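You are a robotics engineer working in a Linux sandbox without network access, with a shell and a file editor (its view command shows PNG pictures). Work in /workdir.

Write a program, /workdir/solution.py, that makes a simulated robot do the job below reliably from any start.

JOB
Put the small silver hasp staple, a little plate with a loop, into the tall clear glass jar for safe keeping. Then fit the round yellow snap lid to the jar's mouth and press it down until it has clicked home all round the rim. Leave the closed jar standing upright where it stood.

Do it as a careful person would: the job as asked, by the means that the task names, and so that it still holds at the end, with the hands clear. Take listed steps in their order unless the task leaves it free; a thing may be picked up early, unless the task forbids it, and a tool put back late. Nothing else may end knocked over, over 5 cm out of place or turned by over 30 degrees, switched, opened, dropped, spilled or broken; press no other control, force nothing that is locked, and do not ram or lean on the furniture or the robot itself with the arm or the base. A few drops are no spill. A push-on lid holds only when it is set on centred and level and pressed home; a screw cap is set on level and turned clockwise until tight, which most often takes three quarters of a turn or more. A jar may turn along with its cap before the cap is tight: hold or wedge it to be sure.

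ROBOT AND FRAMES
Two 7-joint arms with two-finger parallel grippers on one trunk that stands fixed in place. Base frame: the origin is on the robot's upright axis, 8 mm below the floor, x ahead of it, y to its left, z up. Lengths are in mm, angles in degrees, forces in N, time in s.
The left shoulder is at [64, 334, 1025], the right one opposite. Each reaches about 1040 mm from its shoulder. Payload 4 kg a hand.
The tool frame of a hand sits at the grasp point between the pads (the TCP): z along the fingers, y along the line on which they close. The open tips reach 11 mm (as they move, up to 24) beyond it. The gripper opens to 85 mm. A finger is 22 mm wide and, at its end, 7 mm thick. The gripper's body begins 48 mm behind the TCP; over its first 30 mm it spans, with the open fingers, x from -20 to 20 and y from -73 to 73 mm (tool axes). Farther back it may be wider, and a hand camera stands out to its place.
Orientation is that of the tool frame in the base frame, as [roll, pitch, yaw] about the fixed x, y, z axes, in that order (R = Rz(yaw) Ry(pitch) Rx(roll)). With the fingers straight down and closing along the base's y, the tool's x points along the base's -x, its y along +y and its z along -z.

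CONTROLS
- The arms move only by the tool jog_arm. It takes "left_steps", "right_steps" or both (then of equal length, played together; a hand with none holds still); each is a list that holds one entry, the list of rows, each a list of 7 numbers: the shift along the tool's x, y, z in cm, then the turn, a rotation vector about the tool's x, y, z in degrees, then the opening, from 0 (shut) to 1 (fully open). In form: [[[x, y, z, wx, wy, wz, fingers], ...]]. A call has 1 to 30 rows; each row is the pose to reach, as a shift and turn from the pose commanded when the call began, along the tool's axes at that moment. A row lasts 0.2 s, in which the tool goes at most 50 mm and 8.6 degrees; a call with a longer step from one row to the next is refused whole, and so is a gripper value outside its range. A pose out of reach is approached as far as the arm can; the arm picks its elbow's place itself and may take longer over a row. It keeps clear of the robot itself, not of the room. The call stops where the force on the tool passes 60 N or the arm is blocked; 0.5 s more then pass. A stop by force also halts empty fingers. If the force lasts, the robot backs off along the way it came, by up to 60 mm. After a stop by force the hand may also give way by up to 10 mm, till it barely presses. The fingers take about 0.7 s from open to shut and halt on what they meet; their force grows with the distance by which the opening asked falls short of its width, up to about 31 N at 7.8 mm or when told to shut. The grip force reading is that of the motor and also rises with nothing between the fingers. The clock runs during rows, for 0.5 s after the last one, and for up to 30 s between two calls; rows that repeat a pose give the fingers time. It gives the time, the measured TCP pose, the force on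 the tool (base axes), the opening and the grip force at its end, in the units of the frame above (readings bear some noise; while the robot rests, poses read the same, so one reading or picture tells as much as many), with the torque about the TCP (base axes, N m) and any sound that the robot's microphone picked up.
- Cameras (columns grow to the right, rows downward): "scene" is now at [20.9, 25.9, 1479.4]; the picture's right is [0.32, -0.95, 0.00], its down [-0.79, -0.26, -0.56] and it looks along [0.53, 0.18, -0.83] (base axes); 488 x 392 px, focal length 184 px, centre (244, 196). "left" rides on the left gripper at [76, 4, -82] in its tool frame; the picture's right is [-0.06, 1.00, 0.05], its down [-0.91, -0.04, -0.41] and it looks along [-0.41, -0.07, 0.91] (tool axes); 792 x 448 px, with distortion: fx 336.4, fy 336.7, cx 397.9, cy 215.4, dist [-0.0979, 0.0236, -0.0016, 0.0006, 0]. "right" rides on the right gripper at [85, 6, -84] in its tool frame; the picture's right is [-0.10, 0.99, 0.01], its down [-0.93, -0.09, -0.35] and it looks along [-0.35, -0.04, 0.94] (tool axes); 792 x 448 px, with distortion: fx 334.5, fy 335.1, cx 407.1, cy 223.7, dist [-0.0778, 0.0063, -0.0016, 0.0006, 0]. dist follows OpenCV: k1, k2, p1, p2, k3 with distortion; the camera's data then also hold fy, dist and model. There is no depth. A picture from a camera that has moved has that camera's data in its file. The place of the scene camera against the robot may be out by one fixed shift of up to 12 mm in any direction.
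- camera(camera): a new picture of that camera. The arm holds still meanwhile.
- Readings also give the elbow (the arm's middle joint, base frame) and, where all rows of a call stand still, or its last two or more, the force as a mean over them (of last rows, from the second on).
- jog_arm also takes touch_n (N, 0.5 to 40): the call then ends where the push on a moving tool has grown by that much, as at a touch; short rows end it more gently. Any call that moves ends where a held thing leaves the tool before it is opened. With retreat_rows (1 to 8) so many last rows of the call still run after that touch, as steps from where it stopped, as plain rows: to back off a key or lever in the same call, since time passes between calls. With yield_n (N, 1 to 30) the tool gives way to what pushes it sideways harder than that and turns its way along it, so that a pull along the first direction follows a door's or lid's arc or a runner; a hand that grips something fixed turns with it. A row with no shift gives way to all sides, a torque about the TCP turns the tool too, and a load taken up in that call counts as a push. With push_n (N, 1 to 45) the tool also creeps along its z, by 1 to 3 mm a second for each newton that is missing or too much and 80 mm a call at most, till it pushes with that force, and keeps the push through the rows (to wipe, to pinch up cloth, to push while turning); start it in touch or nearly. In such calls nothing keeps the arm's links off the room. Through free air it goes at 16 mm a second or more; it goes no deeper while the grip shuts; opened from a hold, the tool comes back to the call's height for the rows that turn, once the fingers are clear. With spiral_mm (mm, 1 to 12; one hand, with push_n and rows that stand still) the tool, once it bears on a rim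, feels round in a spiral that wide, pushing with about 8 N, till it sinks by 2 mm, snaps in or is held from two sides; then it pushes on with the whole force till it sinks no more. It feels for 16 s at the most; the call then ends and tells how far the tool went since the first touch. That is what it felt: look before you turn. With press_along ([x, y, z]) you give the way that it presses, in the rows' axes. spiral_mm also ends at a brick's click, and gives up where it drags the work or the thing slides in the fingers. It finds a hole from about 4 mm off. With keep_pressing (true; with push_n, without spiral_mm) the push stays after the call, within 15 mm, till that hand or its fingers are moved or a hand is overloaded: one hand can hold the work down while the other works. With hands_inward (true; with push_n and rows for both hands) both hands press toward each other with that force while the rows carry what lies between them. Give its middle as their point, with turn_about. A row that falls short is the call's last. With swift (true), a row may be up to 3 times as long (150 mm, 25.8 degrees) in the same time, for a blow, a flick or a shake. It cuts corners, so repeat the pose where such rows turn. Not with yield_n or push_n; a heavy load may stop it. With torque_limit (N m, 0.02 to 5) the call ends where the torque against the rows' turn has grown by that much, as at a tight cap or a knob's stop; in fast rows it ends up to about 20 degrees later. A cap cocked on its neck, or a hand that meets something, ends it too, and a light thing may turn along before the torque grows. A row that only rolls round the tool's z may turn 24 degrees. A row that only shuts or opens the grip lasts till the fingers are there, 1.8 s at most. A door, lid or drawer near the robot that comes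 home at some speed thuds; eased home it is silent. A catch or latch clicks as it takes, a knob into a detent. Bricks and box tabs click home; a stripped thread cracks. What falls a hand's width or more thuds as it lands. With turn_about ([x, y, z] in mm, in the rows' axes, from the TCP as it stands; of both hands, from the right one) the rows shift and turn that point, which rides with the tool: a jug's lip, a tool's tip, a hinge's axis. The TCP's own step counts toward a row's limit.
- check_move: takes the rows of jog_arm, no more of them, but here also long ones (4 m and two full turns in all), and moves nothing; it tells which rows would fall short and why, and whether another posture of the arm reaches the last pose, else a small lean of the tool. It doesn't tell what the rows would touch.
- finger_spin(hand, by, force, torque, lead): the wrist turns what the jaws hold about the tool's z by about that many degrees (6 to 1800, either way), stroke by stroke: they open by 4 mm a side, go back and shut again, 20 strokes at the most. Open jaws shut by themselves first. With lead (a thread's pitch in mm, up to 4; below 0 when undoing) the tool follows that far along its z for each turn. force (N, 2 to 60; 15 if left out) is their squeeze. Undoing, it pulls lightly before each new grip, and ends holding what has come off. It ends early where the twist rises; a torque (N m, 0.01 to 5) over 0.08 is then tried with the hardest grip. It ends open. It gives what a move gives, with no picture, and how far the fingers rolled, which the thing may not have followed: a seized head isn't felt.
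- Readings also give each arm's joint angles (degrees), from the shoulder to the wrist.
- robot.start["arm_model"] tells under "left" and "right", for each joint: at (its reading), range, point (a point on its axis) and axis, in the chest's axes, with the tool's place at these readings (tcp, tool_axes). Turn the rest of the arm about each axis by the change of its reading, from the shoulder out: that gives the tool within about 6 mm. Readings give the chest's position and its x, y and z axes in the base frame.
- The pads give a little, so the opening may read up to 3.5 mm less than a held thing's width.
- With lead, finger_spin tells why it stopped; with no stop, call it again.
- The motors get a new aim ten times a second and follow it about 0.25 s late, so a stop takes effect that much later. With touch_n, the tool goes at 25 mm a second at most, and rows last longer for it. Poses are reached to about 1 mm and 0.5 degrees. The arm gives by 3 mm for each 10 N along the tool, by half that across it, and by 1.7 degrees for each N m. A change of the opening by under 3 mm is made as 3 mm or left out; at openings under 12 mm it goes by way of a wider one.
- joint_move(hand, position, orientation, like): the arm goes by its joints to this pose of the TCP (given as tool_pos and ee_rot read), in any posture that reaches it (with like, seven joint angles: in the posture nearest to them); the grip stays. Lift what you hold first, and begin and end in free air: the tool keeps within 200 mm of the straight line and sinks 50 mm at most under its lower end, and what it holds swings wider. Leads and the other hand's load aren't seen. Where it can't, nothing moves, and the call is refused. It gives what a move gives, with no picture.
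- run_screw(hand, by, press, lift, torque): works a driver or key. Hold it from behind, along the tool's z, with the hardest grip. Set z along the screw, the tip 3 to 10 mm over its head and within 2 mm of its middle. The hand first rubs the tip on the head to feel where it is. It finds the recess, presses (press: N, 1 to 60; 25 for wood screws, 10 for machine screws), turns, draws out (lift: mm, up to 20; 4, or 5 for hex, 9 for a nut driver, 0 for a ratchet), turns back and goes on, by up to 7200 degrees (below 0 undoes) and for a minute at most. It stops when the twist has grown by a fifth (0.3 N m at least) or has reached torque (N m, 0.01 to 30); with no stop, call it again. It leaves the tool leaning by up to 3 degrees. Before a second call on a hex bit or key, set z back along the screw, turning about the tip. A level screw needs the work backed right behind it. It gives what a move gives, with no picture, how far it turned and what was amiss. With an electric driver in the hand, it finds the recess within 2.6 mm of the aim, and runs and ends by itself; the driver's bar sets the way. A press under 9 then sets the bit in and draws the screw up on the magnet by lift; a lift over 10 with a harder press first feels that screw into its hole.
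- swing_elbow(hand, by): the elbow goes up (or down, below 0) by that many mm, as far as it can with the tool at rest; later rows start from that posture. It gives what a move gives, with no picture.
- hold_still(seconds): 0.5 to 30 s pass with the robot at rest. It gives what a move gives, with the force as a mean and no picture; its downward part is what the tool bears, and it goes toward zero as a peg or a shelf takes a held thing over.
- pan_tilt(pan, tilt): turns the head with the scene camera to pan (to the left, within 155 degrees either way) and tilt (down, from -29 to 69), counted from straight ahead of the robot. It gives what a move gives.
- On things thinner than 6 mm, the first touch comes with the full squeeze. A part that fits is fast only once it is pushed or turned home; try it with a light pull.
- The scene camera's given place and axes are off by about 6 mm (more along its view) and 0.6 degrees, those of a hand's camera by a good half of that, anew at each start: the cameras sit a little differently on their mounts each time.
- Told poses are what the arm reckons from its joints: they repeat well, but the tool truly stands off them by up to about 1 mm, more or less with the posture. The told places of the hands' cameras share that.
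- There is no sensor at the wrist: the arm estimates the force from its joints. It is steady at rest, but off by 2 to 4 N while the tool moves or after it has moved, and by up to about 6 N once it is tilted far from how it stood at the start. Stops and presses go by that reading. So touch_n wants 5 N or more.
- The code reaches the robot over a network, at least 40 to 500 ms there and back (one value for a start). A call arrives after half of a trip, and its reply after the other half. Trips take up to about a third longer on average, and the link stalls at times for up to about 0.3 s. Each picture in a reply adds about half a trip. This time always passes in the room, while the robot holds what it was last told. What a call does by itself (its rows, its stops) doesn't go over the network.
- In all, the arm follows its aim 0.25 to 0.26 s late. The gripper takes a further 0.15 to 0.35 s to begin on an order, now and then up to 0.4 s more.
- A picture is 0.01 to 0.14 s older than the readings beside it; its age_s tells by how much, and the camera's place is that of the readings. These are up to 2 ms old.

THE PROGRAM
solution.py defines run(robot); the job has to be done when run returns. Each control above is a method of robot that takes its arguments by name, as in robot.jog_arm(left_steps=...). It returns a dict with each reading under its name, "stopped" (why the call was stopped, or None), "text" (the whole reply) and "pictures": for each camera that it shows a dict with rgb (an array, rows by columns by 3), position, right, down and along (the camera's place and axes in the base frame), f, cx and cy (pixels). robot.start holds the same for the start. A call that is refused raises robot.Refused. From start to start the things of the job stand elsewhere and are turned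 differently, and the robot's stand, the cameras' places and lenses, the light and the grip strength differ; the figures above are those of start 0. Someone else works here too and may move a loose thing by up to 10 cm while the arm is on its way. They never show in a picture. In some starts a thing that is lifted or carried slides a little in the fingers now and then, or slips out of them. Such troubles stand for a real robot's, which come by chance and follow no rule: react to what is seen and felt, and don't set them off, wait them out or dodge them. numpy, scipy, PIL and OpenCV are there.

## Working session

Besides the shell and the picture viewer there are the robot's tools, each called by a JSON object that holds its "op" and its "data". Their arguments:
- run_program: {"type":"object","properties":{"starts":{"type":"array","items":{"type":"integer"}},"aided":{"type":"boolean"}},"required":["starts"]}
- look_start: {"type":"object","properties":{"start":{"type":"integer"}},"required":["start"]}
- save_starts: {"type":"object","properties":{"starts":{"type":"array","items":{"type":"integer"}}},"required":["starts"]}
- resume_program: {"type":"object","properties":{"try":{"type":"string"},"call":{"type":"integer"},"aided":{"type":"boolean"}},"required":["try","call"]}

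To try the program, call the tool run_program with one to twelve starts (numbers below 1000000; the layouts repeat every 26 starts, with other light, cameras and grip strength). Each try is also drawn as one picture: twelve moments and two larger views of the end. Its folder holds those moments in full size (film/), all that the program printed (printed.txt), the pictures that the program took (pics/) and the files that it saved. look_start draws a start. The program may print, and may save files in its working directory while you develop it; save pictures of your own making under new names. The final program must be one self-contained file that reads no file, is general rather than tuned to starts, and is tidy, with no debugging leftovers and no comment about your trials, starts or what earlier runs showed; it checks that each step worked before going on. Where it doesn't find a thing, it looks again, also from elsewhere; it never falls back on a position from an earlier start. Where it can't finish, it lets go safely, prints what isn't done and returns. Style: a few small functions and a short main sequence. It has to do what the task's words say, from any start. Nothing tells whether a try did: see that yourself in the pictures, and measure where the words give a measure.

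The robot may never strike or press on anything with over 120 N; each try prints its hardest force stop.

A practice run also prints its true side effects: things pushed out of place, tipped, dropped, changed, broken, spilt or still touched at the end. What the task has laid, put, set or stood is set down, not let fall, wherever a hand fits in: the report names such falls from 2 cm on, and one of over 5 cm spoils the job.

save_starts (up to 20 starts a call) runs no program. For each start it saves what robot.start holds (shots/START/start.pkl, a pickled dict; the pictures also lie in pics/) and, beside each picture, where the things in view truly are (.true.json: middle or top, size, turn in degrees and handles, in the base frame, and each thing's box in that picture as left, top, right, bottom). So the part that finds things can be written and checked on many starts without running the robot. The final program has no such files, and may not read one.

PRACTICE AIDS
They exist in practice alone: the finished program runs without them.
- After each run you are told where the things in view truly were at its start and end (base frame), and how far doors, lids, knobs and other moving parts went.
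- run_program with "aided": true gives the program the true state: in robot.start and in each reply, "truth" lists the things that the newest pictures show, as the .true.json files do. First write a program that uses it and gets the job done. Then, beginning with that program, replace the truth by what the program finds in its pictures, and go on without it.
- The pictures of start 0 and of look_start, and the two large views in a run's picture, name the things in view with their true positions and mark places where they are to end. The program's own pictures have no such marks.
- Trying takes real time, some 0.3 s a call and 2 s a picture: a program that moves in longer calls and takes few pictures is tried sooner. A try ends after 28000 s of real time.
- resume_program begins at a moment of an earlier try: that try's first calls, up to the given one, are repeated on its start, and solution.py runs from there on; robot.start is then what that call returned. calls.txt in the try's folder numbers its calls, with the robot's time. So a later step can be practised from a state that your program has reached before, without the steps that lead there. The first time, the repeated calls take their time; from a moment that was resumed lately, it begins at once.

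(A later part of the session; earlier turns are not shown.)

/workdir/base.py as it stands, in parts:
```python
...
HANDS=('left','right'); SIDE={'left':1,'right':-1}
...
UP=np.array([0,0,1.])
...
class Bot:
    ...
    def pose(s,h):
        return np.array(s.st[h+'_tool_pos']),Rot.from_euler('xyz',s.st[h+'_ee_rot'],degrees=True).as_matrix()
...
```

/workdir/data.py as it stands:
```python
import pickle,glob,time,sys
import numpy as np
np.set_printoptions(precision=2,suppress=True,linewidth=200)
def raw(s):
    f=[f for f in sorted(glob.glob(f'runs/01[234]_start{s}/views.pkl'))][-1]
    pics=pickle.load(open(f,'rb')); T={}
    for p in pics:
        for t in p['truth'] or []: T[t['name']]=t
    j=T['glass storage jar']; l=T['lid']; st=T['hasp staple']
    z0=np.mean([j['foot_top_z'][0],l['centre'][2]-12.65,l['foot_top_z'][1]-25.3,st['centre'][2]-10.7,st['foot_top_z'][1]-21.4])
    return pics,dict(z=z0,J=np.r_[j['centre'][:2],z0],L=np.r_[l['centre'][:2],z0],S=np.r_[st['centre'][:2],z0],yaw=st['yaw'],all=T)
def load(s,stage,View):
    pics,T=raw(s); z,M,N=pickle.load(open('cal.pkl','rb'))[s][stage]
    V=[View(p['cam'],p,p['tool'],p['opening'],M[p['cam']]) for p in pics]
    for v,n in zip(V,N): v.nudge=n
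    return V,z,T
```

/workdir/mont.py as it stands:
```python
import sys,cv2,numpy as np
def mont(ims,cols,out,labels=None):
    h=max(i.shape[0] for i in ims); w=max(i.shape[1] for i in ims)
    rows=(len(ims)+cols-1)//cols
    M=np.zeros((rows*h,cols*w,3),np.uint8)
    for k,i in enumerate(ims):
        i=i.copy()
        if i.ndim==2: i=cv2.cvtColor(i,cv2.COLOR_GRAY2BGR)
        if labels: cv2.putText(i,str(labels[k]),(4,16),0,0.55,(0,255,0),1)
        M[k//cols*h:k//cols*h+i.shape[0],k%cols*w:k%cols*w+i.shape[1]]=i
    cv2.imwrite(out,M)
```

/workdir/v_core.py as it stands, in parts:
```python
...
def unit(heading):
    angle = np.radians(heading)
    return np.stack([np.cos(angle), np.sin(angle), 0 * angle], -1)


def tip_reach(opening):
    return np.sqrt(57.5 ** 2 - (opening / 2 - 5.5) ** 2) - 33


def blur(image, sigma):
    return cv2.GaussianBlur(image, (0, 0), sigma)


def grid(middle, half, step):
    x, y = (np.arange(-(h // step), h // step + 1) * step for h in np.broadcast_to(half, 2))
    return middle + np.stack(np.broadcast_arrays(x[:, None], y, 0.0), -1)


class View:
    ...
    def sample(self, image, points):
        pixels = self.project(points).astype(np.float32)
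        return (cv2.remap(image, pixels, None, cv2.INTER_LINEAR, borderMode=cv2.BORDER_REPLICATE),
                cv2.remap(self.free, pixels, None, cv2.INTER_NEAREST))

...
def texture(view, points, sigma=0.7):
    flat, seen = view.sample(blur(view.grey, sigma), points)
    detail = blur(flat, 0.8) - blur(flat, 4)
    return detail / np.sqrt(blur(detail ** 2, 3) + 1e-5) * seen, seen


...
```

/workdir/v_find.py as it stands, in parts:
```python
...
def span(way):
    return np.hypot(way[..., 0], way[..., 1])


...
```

View /workdir/tmp/a.png

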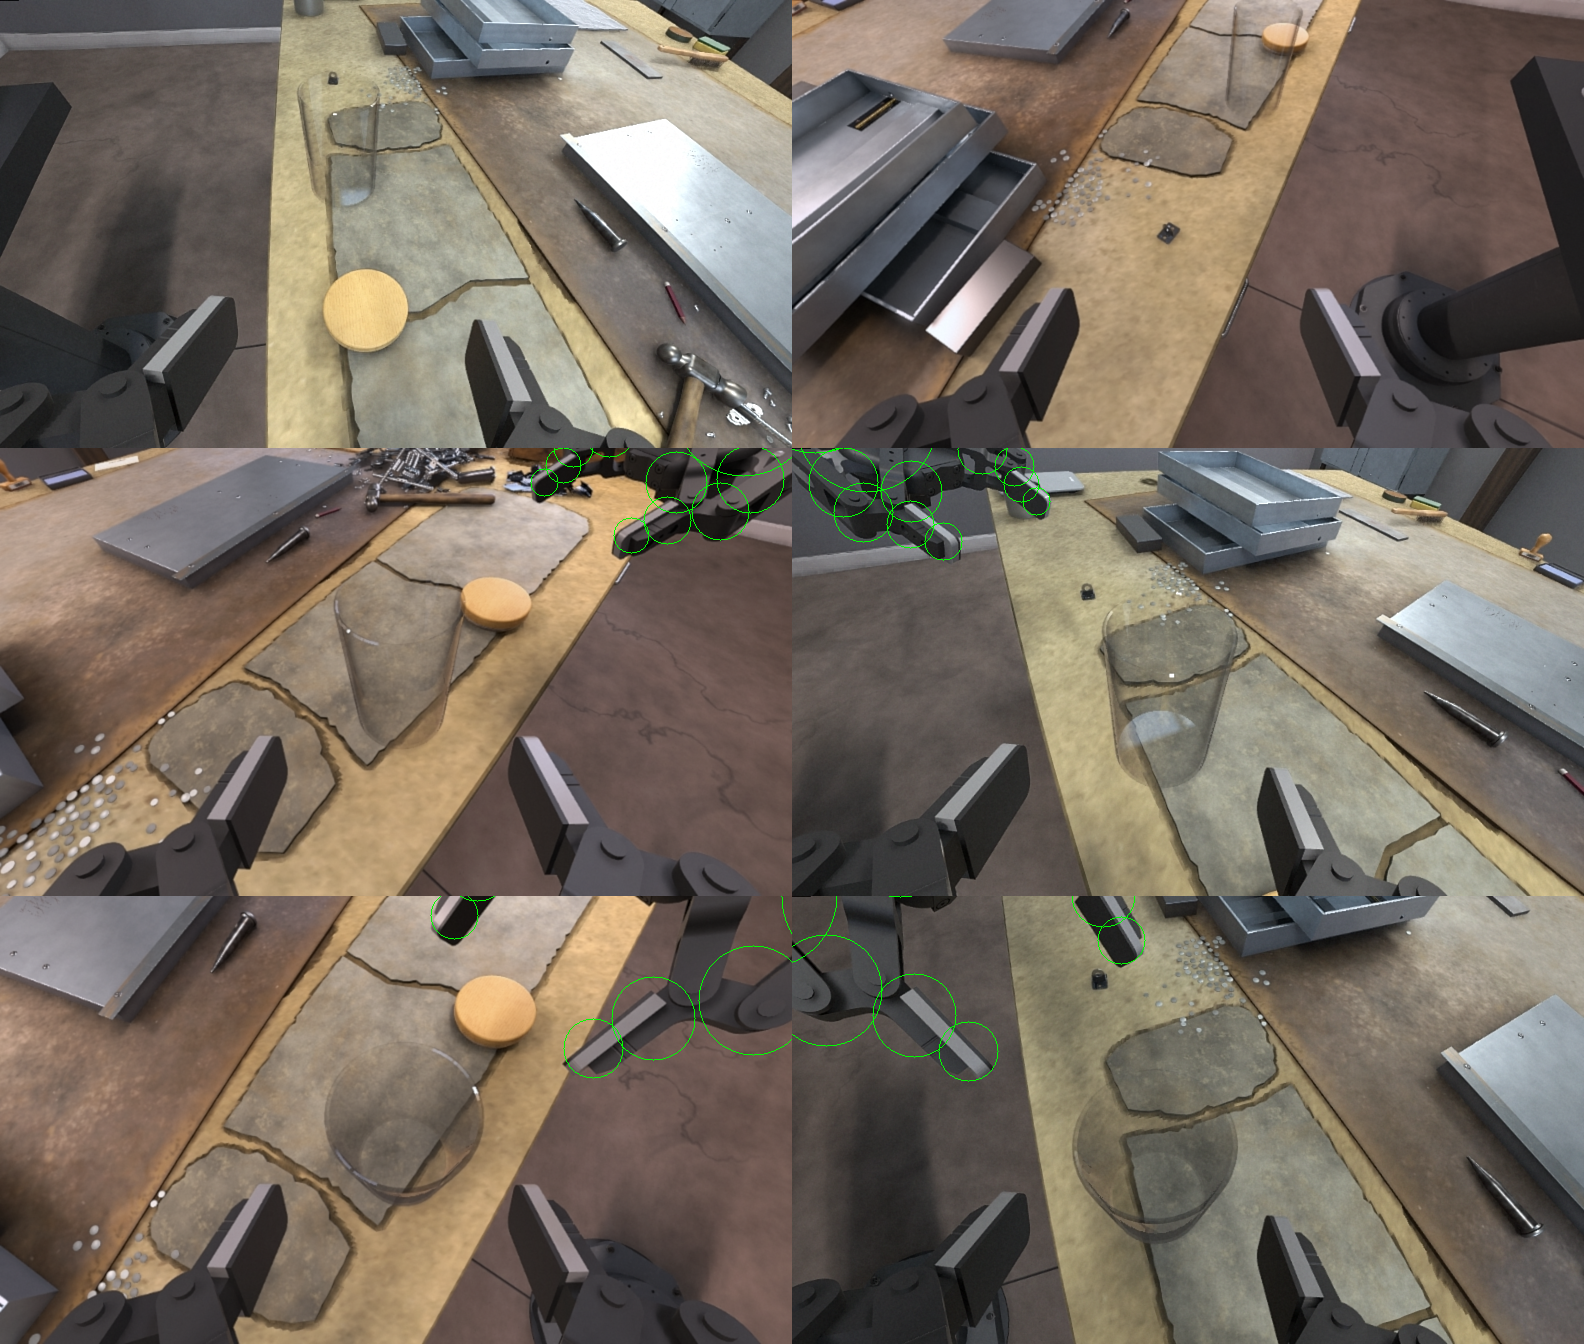

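```bash
cd /workdir && ls runs/003_start1/pics runs/003_start1 && cat runs/003_start1/printed.txt | head -40; cat > t8.py <<'E'
from data import *
from v_staple import *
from mont import mont
ims=[]
for s in (0,1,2,3):
    st=pickle.load(open(f'shots/{s}/start.pkl','rb')); p=st['pictures']['scene']; K=2.0
    im=cv2.resize(p['rgb'][:220,:,::-1],None,fx=K,fy=K,interpolation=cv2.INTER_CUBIC)
    A=np.array([p['right'],p['down'],p['along']])
    for h in HANDS:
        P=np.array(st[h+'_tool_pos']); R=Rotation.from_euler('xyz',st[h+'_ee_rot'],degrees=True).as_matrix()
        for y in (-60,-45,0,45,60):
            q=A@(P+R@[95,y,-90]-p['position']); u=(q[:2]/q[2]*p['f']+[p['cx'],p['cy']])*K
            cv2.circle(im,tuple(int(x) for x in u),2,(0,255,0),-1)
    ims.append(im)
mont(ims,2,'tmp/a.png')
E
python3 t8.py
```

```text
runs/003_start1:
calls.txt
film
film.png
pics
printed.txt
solution.py

runs/003_start1/pics:
000_left.json
000_left.png
000_right.json
000_right.png
000_scene.json
000_scene.png
004_left.json
004_left.png
005_right.json
005_right.png
007_right.json
007_right.png
009_right.json
009_right.png
013_right.json
013_right.png
016_right.json
016_right.png
021_left.json
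021_left.png
023_left.json
023_left.png
026_left.json
026_left.png
027_scene.json
027_scene.png
[{'name': 'hasp staple', 'centre': [777.0, 283.0, 785.0], 'size': [30.0, 22.0, 22.0], 'yaw': 75.0, 'tilt': 0, 'foot_top_z': [774.0, 796.0]}, {'name': 'glass storage jar', 'centre': [737.0, -33.0, 856.0], 'size': [100.0, 100.0, 164.0], 'yaw': -55.0, 'tilt': 0, 'foot_top_z': [774.0, 938.0]}]
left [ 600  400 1150] -> [599.8, 400.7, 1151.2] [-180.0, 0.0, 180.0] None []
clock: 3.0
left_tool_pos: [599.8, 400.7, 1151.2]
left_ee_rot: [-180.0, 0.0, 180.0]
left_wrist_force: [0.9, 0.1, -2.0]
left_moment: [-0.01, 0.05, 0.1]
left_opening: 85.2
left_grasp_force: 0.1
left_joint angles: [-11.1, 36.0, -10.2, 37.0, 6.2, 107.4, -175.3]
left_elbow: [300.0, 382.9, 1366.0]
right_tool_pos: [344.9, -148.8, 1200.5]
right_ee_rot: [-180.0, -0.1, -180.0]
right_wrist_force: [0.8, -0.8, -1.0]
right_moment: [0.11, 0.07, -0.1]
right_opening: 85.2
right_grasp_force: 0.1
right_joint angles: [28.1, 4.3, -4.6, 73.7, 0.3, 102.1, 147.4]
right_elbow: [89.9, -319.8, 1443.8]
left joints allow a turn about the tool's z of: [360.0, 0.0]
chest position: [0.0, -0.0, 1024.7]
chest axes: [[1.0, 0.0, 0.0], [0.0, 1.0, 0.0], [0.0, 0.0, 1.0]]
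head pan, tilt: [-3.8, 36.0]
dict_keys(['stopped', 'text', 'clock', 'left_tool_pos', 'left_ee_rot', 'left_wrist_force', 'left_moment', 'left_opening', 'left_grasp_force', 'left_joint angles', 'left_elbow', 'right_tool_pos', 'right_ee_rot', 'right_wrist_force', 'right_moment', 'right_opening', 'right_grasp_force', 'right_joint angles', 'right_elbow', "left joints allow a turn about the tool's z of", 'chest position', 'chest axes', 'head pan, tilt', 'truth', 'pictures'])
right [ 620 -100 1100] -> [620.5, -101.0, 1100.4] [-180.0, -0.2, 179.9] None []
taken dict_keys(['stopped', 'text', 'taken', 'truth', 'pictures'])
{'hasp staple': {'name': 'hasp staple', 'centre': [777.0, 283.0, 785.0], 'size': [30.0, 22.0, 22.0], 'yaw': 75.0, 'tilt': 0, 'foot_top_z': [774.0, 796.0]}, 'glass storage jar': {'name': 'glass storage jar', 'centre': [737.0, -33.0, 856.0], 'size': [100.0, 100.0, 164.0], 'yaw': -55.0, 'tilt': 0, 'foot_top_z': [774.0, 938.0]}, 'lid': {'name': 'lid', 'centre': [719.0, -252.0, 787.0], 'size': [100.0, 100.0, 25.0], 'yaw': -96.0, 'tilt': 0, 'foot_top_z': [774.0, 800.0]}}
right [ 719. -252.  887.] -> [720.1, -250.6, 887.1] [179.9, 0.1, 180.0] None []
right [ 639. -252.  847.] -> [638.5, -252.2, 846.9] [-179.8, 30.3, -179.7] None []
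right [ 719. -252. 1087.] -> [712.6, -253.0, 1066.1] [179.9, 2.4, -180.0] None []
right [ 757.  -33. 1056.] -> [713.6, -248.9, 1066.0] [179.9, 2.3, 180.0] None []
right [797. -33. 996.] -> [713.7, -246.6, 1065.6] [179.9, 2.4, 180.0] None []
right [ 737.  -33. 1106.] -> [713.9, -243.5, 1065.2] [179.9, 2.4, 180.0] None []
right [ 500 -350 1150] -> [499.2, -350.3, 1150.0] [179.9, 0.5, 180.0] None []
left [ 777.  283. 1085.] -> [669.0, 354.1, 1122.9] [-179.9, 0.4, -179.9] None []
left [777. 283. 865.] -> [775.2, 283.3, 864.9] [180.0, 0.5, 179.9] None []
left [777. 283. 865.] -> [775.1, 282.5, 863.9] [180.0, 0.5, 179.9] None []
{'hasp staple': {'name': 'hasp staple', 'centre': [777.0, 283.0, 785.0], 'size': [30.0, 22.0, 22.0], 'yaw': 75.0, 'tilt': 0, 'foot_top_z': [774.0, 796.0]}, 'glass storage jar': {'name': 'glass storage jar', 'centre': [737.0, -33.0, 856.0], 'size': [100.0, 100.0, 164.0], 'yaw': -55.0, 'tilt': 0, 'foot_top_z': [774.0, 938.0]}, 'lid': {'name': 'lid', 'centre': [719.0, -252.0, 787.0], 'size': [100.0, 100.0, 25.0], 'yaw': -96.0, 'tilt': 0, 'foot_top_z': [774.0, 800.0]}, 'hole punch': {'name': 'hole punch', 'centre': [1115.0, -204.0, 783.0], 'size': [26.0, 24.0, 110.0], 'yaw': -8.0, 'tilt': 86, 'foot_top_z': [764.0, 803.0]}, 'ball-pein hammer': {'name': 'ball-pein hammer', 'centre': [983.0, -515.0, 787.0], 'size': [288.0, 100.0, 30.0], 'yaw': 33.0, 'tilt': 2, 'foot_top_z': [769.0, 806.0]}, 'spare bolt guide': {'name': 'spare bolt guide', 'centre': [992.0, -582.0, 779.0], 'size': [18.0, 54.0, 10.0], 'yaw': -21.0, 'tilt': 0, 'foot_top_z': [774.0, 784.0]}, 'old punched disc': {'name': 'old punched disc', 'centre': [923.0, 293.0, 775.0], 'size': [10.0, 10.0, 1.0], 'yaw': 130.0, 'tilt': 180, 'foot_top_z': [774.0, 776.0]}, 'punched disc': {'name': 'punched disc',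 'centre': [912.0, 246.0, 775.0], 'size': [10.0, 10.0, 1.0], 'yaw': -80.0, 'tilt': 0, 'foot_top_z': [774.0, 776.0]}}
```

View /workdir/tmp/a.png

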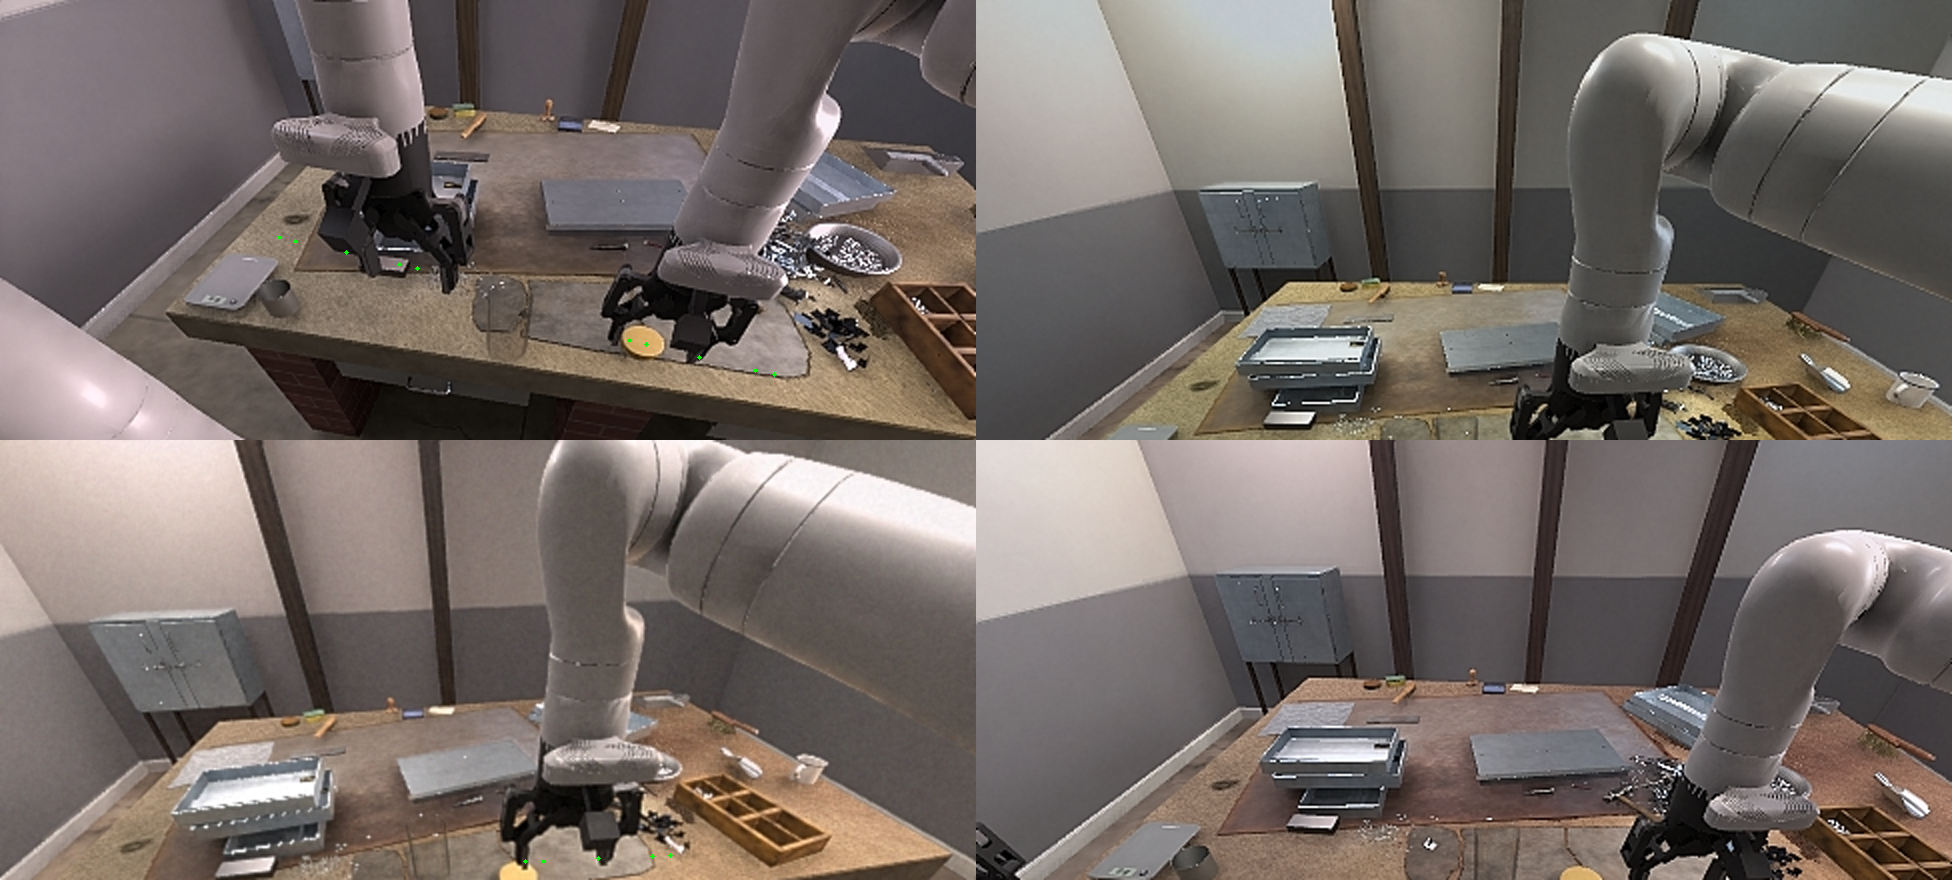

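```bash
cd /workdir && cat > t9.py <<'E'
from data import *
from v_staple import *
from itertools import product
import os
if not os.path.exists('truth.pkl'): pickle.dump([raw(s)[1] for s in range(26)],open('truth.pkl','wb'))
TT=pickle.load(open('truth.pkl','rb'))
SH={h:np.array([64,334*SIDE[h],1025.]) for h in HANDS}
def attitude(h,t):
    c,s=np.cos(np.radians(t)),np.sin(np.radians(t))
    z=c*unit(h)-s*UP; x=s*unit(h)+c*UP
    return np.column_stack([x,np.cross(z,x),z])
def hand_balls(pose,opening):
    half,tip=opening/2,tip_reach(opening)
    pairs=[(0,half+3,tip-9,12),(0,half+8,tip-30,15),(0,half/2+35,tip-55,17),(0,half/4+45,-65,20),(88,0,-95,26),(58,30,-155,22),(-35,0,-82,24)]
    pairs+=[(0,0,z,47) for z in range(-115,-320,-40)]
    B=np.array([(x,y*s,z,r) for x,y,z,r in pairs for s in (-1,1)])
    return pose[0]+B[:,:3]@pose[1].T,B[:,3]
def clearance(pose,opening,foot,height):
    C,r=hand_balls(pose,opening)
    return (np.hypot(np.maximum(span(C-foot)-50,0),np.maximum(C[:,2]-foot[2]-height,0))-r).min()
def spare(h,pose): return 715-np.linalg.norm(pose[0]-310*pose[1][:,2]-SH[h])
def rim(C,hd,gap,w=60,t=45):
    R=attitude(hd,t); return C-(np.sqrt(50**2-w*w/4)+gap)*unit(hd)-R@[11,0,tip_reach(w)],R
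def lidrange(L,J,t,m=8):
    o={}
    for h in HANDS:
        ok=[a for a in range(-130,131,2) if spare(h,rim(L+18*UP,a,12,t=t))>0 and spare(h,rim(L+205*UP,a,0,t=t))>0 and clearance(rim(L+18*UP,a,6,t=t),60,J,164)>m]
        o[h]=(min(ok),max(ok)) if ok else None
    return o
for s,T in enumerate(TT):
    J,L,S=T['J'],T['L'],T['S']
    out=[]
    for t in (45,40):
        o=lidrange(L,J,t)
        jr=[f([a for a in range(-130,131,2) if spare(h,rim(J+205*UP,a,12,t=t))>0]) for h,f in zip(HANDS,(min,max))]
        out.append((o['left'][0],o['right'][1],(o['right'][1]-o['left'][0])/2,'jar',*jr,(jr[1]-jr[0])/2))
    best=[]
    for h,a,t in product(HANDS,range(-110,111,10),(45,55,65,75)):
        R=attitude(a,t); p=S+12*UP-R@[0,0,20]
        if spare(h,(p+220*UP,R))>0: best.append((round(clearance((p,R),46,J,164)),h,a,t))
    print(s,round(span(L-J)),out,round(span(S-J)),max(best))
E
python3 t9.py
```

```text
0 333 [(-90, 96, 93.0, 'jar', -118, 110, 114.0), (-92, 96, 94.0, 'jar', -116, 112, 114.0)] 128 (20, 'right', 80, 45)
1 220 [(-66, 90, 78.0, 'jar', -92, 92, 92.0), (-66, 90, 78.0, 'jar', -94, 94, 94.0)] 319 (250, 'left', -70, 45)
2 236 [(-76, 90, 83.0, 'jar', -80, 78, 79.0), (-76, 90, 83.0, 'jar', -82, 80, 81.0)] 271 (214, 'left', -70, 45)
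3 205 [(-64, 94, 79.0, 'jar', -96, 98, 97.0), (-64, 94, 79.0, 'jar', -98, 98, 98.0)] 217 (125, 'left', -60, 45)
4 248 [(-84, 102, 93.0, 'jar', -90, 92, 91.0), (-84, 102, 93.0, 'jar', -92, 92, 92.0)] 107 (50, 'left', -50, 45)
5 428 [(-84, 90, 87.0, 'jar', -80, 72, 76.0), (-86, 90, 88.0, 'jar', -80, 76, 78.0)] 150 (93, 'left', -50, 45)
6 298 [(-76, 108, 92.0, 'jar', -102, 96, 99.0), (-74, 106, 90.0, 'jar', -100, 98, 99.0)] 158 (97, 'right', 90, 45)
7 228 [(-40, 78, 59.0, 'jar', -98, 96, 97.0), (-40, 80, 60.0, 'jar', -98, 96, 97.0)] 103 (0, 'left', -70, 45)
8 163 [(-66, 118, 92.0, 'jar', -100, 100, 100.0), (-68, 116, 92.0, 'jar', -100, 100, 100.0)] 180 (123, 'left', -80, 45)
9 318 [(-82, 86, 84.0, 'jar', -82, 78, 80.0), (-76, 88, 82.0, 'jar', -84, 82, 83.0)] 149 (92, 'left', -80, 45)
10 258 [(-78, 106, 92.0, 'jar', -94, 92, 93.0), (-78, 106, 92.0, 'jar', -94, 94, 94.0)] 161 (104, 'left', -90, 45)
11 179 [(-24, 108, 66.0, 'jar', -122, 122, 122.0), (-22, 108, 65.0, 'jar', -120, 122, 121.0)] 205 (133, 'left', -90, 45)
12 139 [(-36, 90, 63.0, 'jar', -88, 88, 88.0), (-36, 90, 63.0, 'jar', -88, 88, 88.0)] 292 (235, 'left', -80, 45)Traceback (most recent call last):
  File "/workdir/t9.py", line 36, in <module>
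    out.append((o['left'][0],o['right'][1],(o['right'][1]-o['left'][0])/2,'jar',*jr,(jr[1]-jr[0])/2))
                ~~~~~~~~~^^^
TypeError: 'NoneType' object is not subscriptable
```

```bash
cd /workdir && sed -i "s/if ok else None/if ok else (999,999)/" t9.py && python3 t9.py | tail -13
```

```text
13 154 [(999, 74, -462.5, 'jar', -80, 84, 82.0), (-32, 74, 53.0, 'jar', -82, 86, 84.0)] 240 (152, 'left', -50, 45)
14 231 [(-92, 110, 101.0, 'jar', -88, 90, 89.0), (-92, 108, 100.0, 'jar', -90, 90, 90.0)] 152 (93, 'left', -80, 45)
15 371 [(-82, 92, 87.0, 'jar', -84, 82, 83.0), (-86, 92, 89.0, 'jar', -86, 84, 85.0)] 102 (20, 'right', 60, 45)
16 253 [(-78, 94, 86.0, 'jar', -84, 82, 83.0), (-78, 94, 86.0, 'jar', -84, 84, 84.0)] 232 (175, 'left', -80, 45)
17 414 [(-82, 90, 86.0, 'jar', -98, 92, 95.0), (-84, 90, 87.0, 'jar', -96, 94, 95.0)] 149 (43, 'left', -60, 45)
18 224 [(-78, 94, 86.0, 'jar', -88, 90, 89.0), (-78, 94, 86.0, 'jar', -88, 90, 89.0)] 83 (26, 'left', -80, 45)
19 387 [(-98, 102, 100.0, 'jar', -74, 66, 70.0), (-98, 102, 100.0, 'jar', -76, 70, 73.0)] 205 (148, 'left', -20, 45)
20 200 [(-94, 106, 100.0, 'jar', -86, 88, 87.0), (-90, 104, 97.0, 'jar', -88, 90, 89.0)] 220 (163, 'left', -60, 45)
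21 230 [(-86, 100, 93.0, 'jar', -86, 86, 86.0), (-86, 100, 93.0, 'jar', -88, 88, 88.0)] 176 (119, 'left', -60, 45)
22 308 [(-82, 92, 87.0, 'jar', -70, 70, 70.0), (-86, 92, 89.0, 'jar', -74, 72, 73.0)] 292 (235, 'left', -60, 45)
23 269 [(-54, 102, 78.0, 'jar', -120, 118, 119.0), (-52, 102, 77.0, 'jar', -120, 118, 119.0)] 85 (28, 'left', -70, 45)
24 225 [(-82, 98, 90.0, 'jar', -84, 84, 84.0), (-84, 98, 91.0, 'jar', -86, 86, 86.0)] 140 (83, 'right', -10, 45)
25 137 [(-24, 96, 60.0, 'jar', -98, 102, 100.0), (-26, 96, 61.0, 'jar', -100, 102, 101.0)] 131 (48, 'left', -70, 45)
```

```bash
cd /workdir && cat > t10.py <<'E'
from data import *
from v_staple import *
from mont import mont
def flatness(views, height, step=4):
    maps, seen = np.array([texture(v, grid(WORK_MIDDLE + height * UP, WORK_HALF, step), 1.5) for v in views]).swapaxes(0, 1)
    count = seen.sum(0)
    return blur(maps.sum(0) ** 2 - (maps ** 2).sum(0), 4) / (blur((count - 1) * (maps ** 2).sum(0), 4) + 0.3)
ims=[]
for s in (1,7,10,11,12,13,20,25):
    V,z,T=load(s,0,View); V=V[:6]
    F=flatness(V,z); P=grid(WORK_MIDDLE+z*UP,WORK_HALF,4)
    c,w=zip(*(v.sample(v.colour,P) for v in V)); c=np.array(c); w=np.array(w)[...,None]
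    im=np.clip(np.exp((c*w).sum(0)/(w.sum(0)+1e-6))-12,0,255).astype(np.uint8)[...,::-1]
    f=cv2.applyColorMap((np.clip(F,0,1)*255).astype(np.uint8),cv2.COLORMAP_JET)
    ims+=[cv2.resize(x[::-1,::-1],None,fx=1.7,fy=1.7) for x in (im,f)]
mont(ims,4,'tmp/a.png')
E
python3 t10.py
```

```text
(no output)
```

View /workdir/tmp/a.png

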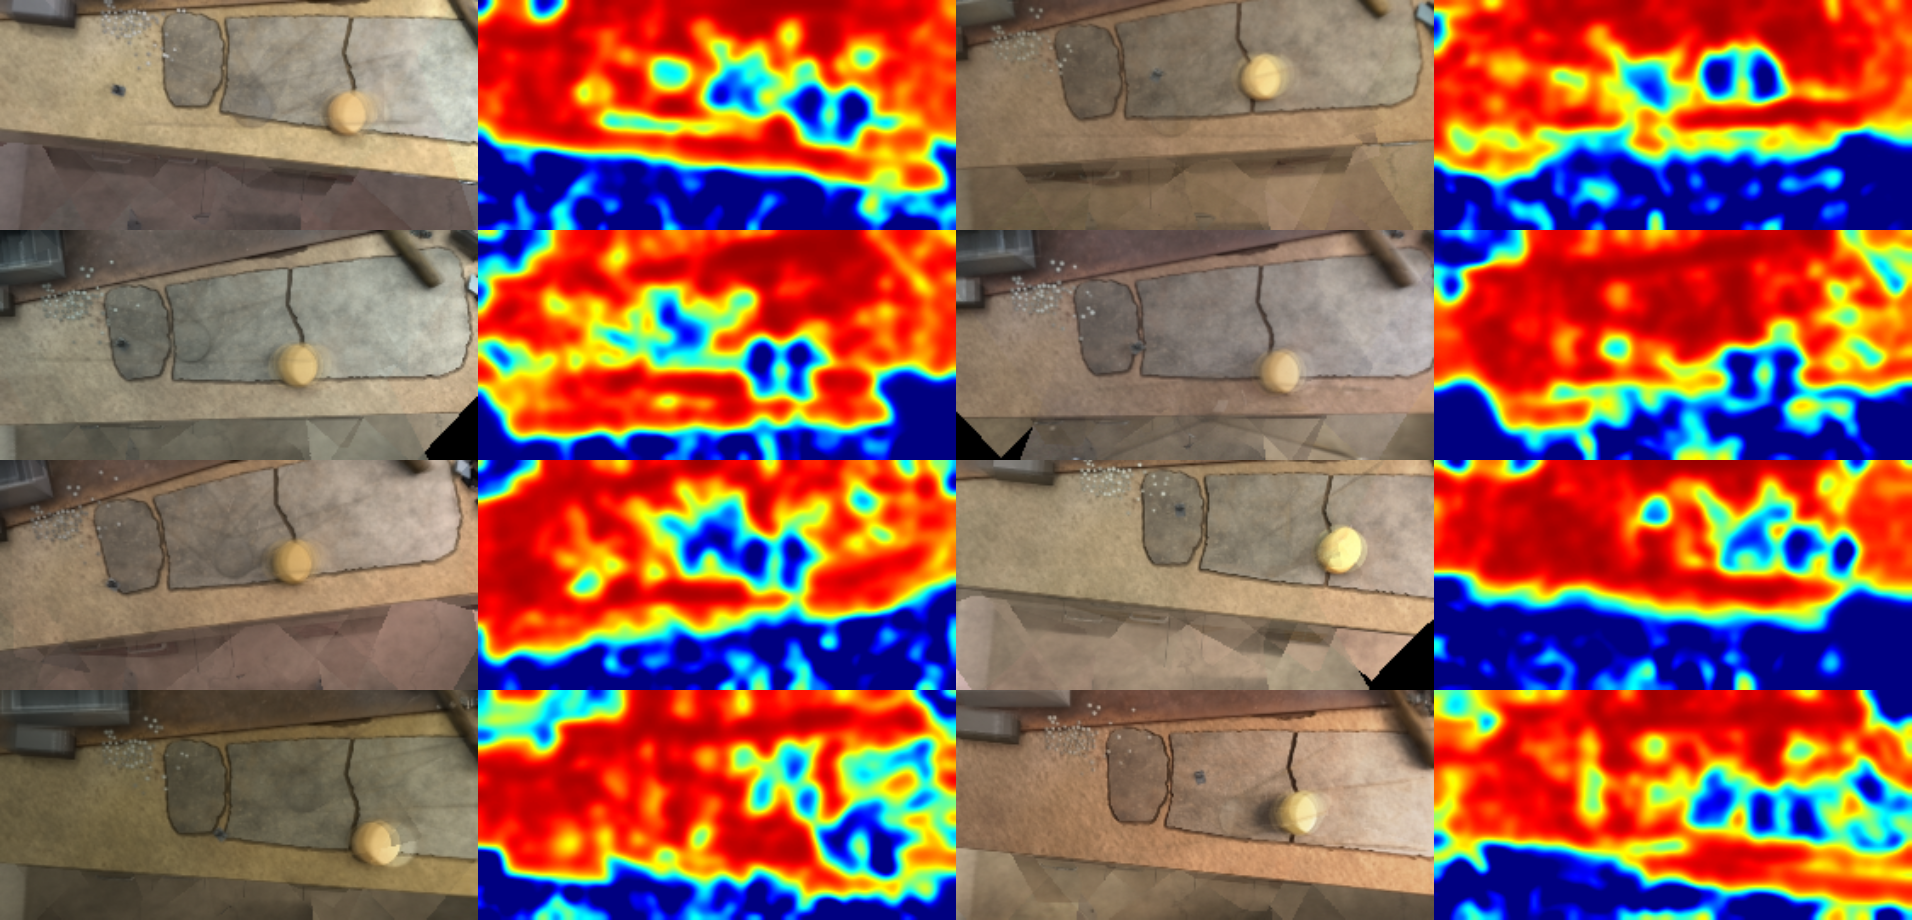

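```bash
cd /workdir && cat runs/010_start1/printed.txt | cut -c1-220; grep '>>' runs/006_start1/printed.txt | cut -c1-250 | head -20
```

```text
[1.5, 0, 0] before [  1.6   0.  187.1] [ 0.3 -0.1] [1.6, 12.9, 0.3] [2.3, -13.3, -3.4]
      [  1.4  -0.2 177.7] [0.4 0. ] [1.3, 10.4, 0.9] [1.9, -13.0, -3.7] None [739.0, -33.0, 947.0] 2 [737.0, -33.0, 856.0] 0
      [  2.2  -0.3 173.2] [ 0.6 -0.6] [2.2, 3.4, -0.1] [2.2, -4.1, -3.1] stopped in row 4 (left hand): the held thing left the tool; the commanded pose is now the measured one [740.0, -33.0, 943.0] 0 [740.0, -33.0, 856.0
     [740.0, -33.0, 943.0] 0 [738.7 -33.2 965.7]
[-1.5, 0, 0] before [ -1.5   0.2 187. ] [ 0.5 -0.2] [1.4, -0.1, 0.7] [2.4, -0.9, -1.9]
      [ -1.1   0.3 176.8] [0.5 0.1] [1.6, 0.1, 3.3] [1.3, -1.0, -3.7] None [740.0, -33.0, 943.0] 0 [740.0, -33.0, 856.0] 0
      [ -1.3   0.3 171.3] [ 0.5 -0.1] [0.7, -0.2, 1.8] [-0.2, -2.2, -3.5] None [740.0, -33.0, 943.0] 0 [740.0, -33.0, 856.0] 0
     [740.0, -33.0, 943.0] 0 [738.5 -32.4 963.6]
[0, 2.5, 0] before [  0.2   2.4 186.5] [0.5 0.1] [1.9, -0.5, -0.3] [2.0, -1.9, -3.7]
      [  1.3   2.2 176.4] [ 0.6 -0.1] [1.4, 2.0, 0.6] [1.4, -2.9, -2.3] None [741.0, -31.0, 943.0] 1 [740.0, -32.0, 857.0] 1
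      [  1.    2.2 171. ] [ 0.7 -0.7] [1.5, 1.7, 2.6] [0.3, -4.9, -2.4] None [741.0, -31.0, 943.0] 1 [740.0, -32.0, 857.0] 1
     [741.0, -30.0, 960.0] 1 [741.2 -30.5 962.8]
[-2.5, 0, 0] before [ -2.5   0.4 186.8] [0.6 0.4] [0.4, 3.4, 1.1] [5.3, -4.4, -4.3]
      [ -2.9   0.2 176.3] [0.5 0.1] [1.2, 4.1, 0.5] [4.0, -5.5, -3.6] None [737.0, -33.0, 948.0] 1 [740.0, -33.0, 856.0] 0
      [ -2.2  -0.2 171.5] [0.7 0.1] [-0.6, 3.4, 2.7] [3.0, -3.9, -2.3] None [738.0, -33.0, 943.0] 0 [739.0, -33.0, 856.0] 0
     [738.0, -33.0, 958.0] 5 [737.3 -33.2 962.7]
[2.5, 0, 0] before [  2.5  -0.2 187.1] [0.5 0.5] [-1.1, 2.9, 0.2] [4.0, -5.1, -3.8]
      [  2.1   0.3 177.7] [0.5 0.5] [0.2, 3.3, 1.2] [3.5, -5.3, -2.6] None [742.0, -32.0, 948.0] 5 [739.0, -33.0, 857.0] 0
      [  2.3   0.2 172.6] [0.6 0.3] [0.8, 3.9, 2.3] [2.2, -5.3, -2.3] None [742.0, -33.0, 947.0] 7 [739.0, -33.0, 857.0] 0
     [742.0, -33.0, 963.0] 7 [741.3 -33.3 962.4]
[0, -4, 0] before [  0.2  -4.3 186.7] [ 0.6 -0.4] [0.7, 4.8, -0.3] [4.0, -4.5, -3.8]
      [ -0.4  -4.  176.9] [ 0.6 -0.7] [0.6, 4.1, 0.1] [2.2, -6.0, -2.2] None [739.0, -37.0, 952.0] 4 [739.0, -33.0, 856.0] 0
      [ -0.8  -4.1 171. ] [ 0.6 -0.6] [1.4, 1.6, 0.6] [0.4, -1.1, -5.2] None [739.0, -38.0, 948.0] 8 [739.0, -33.0, 857.0] 0
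     [739.0, -39.0, 949.0] 19 [738.4 -36.6 963.7]
[4, 0, 0] before [  4.1   0.  187. ] [0.5 0.2] [0.8, -0.2, -0.3] [2.1, -3.3, -4.0]
      [  4.1   0.3 176.8] [0.5 0.1] [1.7, 0.1, -0.3] [1.3, -3.0, -2.3] None [742.0, -36.0, 949.0] 16 [740.0, -32.0, 857.0] 1
      [  4.2   0.3 171. ] [ 0.5 -0.6] [0.9, -0.2, 0.5] [1.3, -2.3, -2.9] None [741.0, -38.0, 948.0] 15 [739.0, -33.0, 857.0] 1
     [742.0, -38.0, 955.0] 22 [743.1 -32.6 963.4]
[-4, 0, 0] before [ -4.4   0.1 187.7] [ 0.5 -0.4] [1.5, 0.0, 0.6] [1.4, -2.2, -4.0]
      [ -4.2  -0.2 177.3] [ 0.5 -0. ] [2.2, 0.9, 1.3] [1.3, -2.4, -3.0] None [739.0, -37.0, 948.0] 15 [739.0, -33.0, 856.0] 0
      [ -4.2  -0.3 171.5] [0.5 0.3] [0.9, -0.5, 1.7] [1.8, -2.5, -1.6] None [739.0, -37.0, 947.0] 13 [739.0, -32.0, 857.0] 0
     [739.0, -37.0, 950.0] 24 [734.5 -32.5 964.1]
[4, 4, 0] before [  3.9   4.3 187.3] [0.5 0.1] [2.0, -2.4, -0.5] [-0.1, -3.9, -2.7]
      [  4.4   4.7 176.8] [0.5 0.4] [1.6, 0.2, 1.3] [-0.1, -2.4, -3.0] None [741.0, -34.0, 950.0] 17 [740.0, -31.0, 857.0] 1
      [  4.2   4.3 171.2] [ 0.5 -0.6] [1.3, 0.7, 1.9] [0.1, -2.7, -3.2] None [740.0, -34.0, 948.0] 14 [739.0, -31.0, 857.0] 1
     [741.0, -36.0, 956.0] 23 [743.2 -28.4 962.9]
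```

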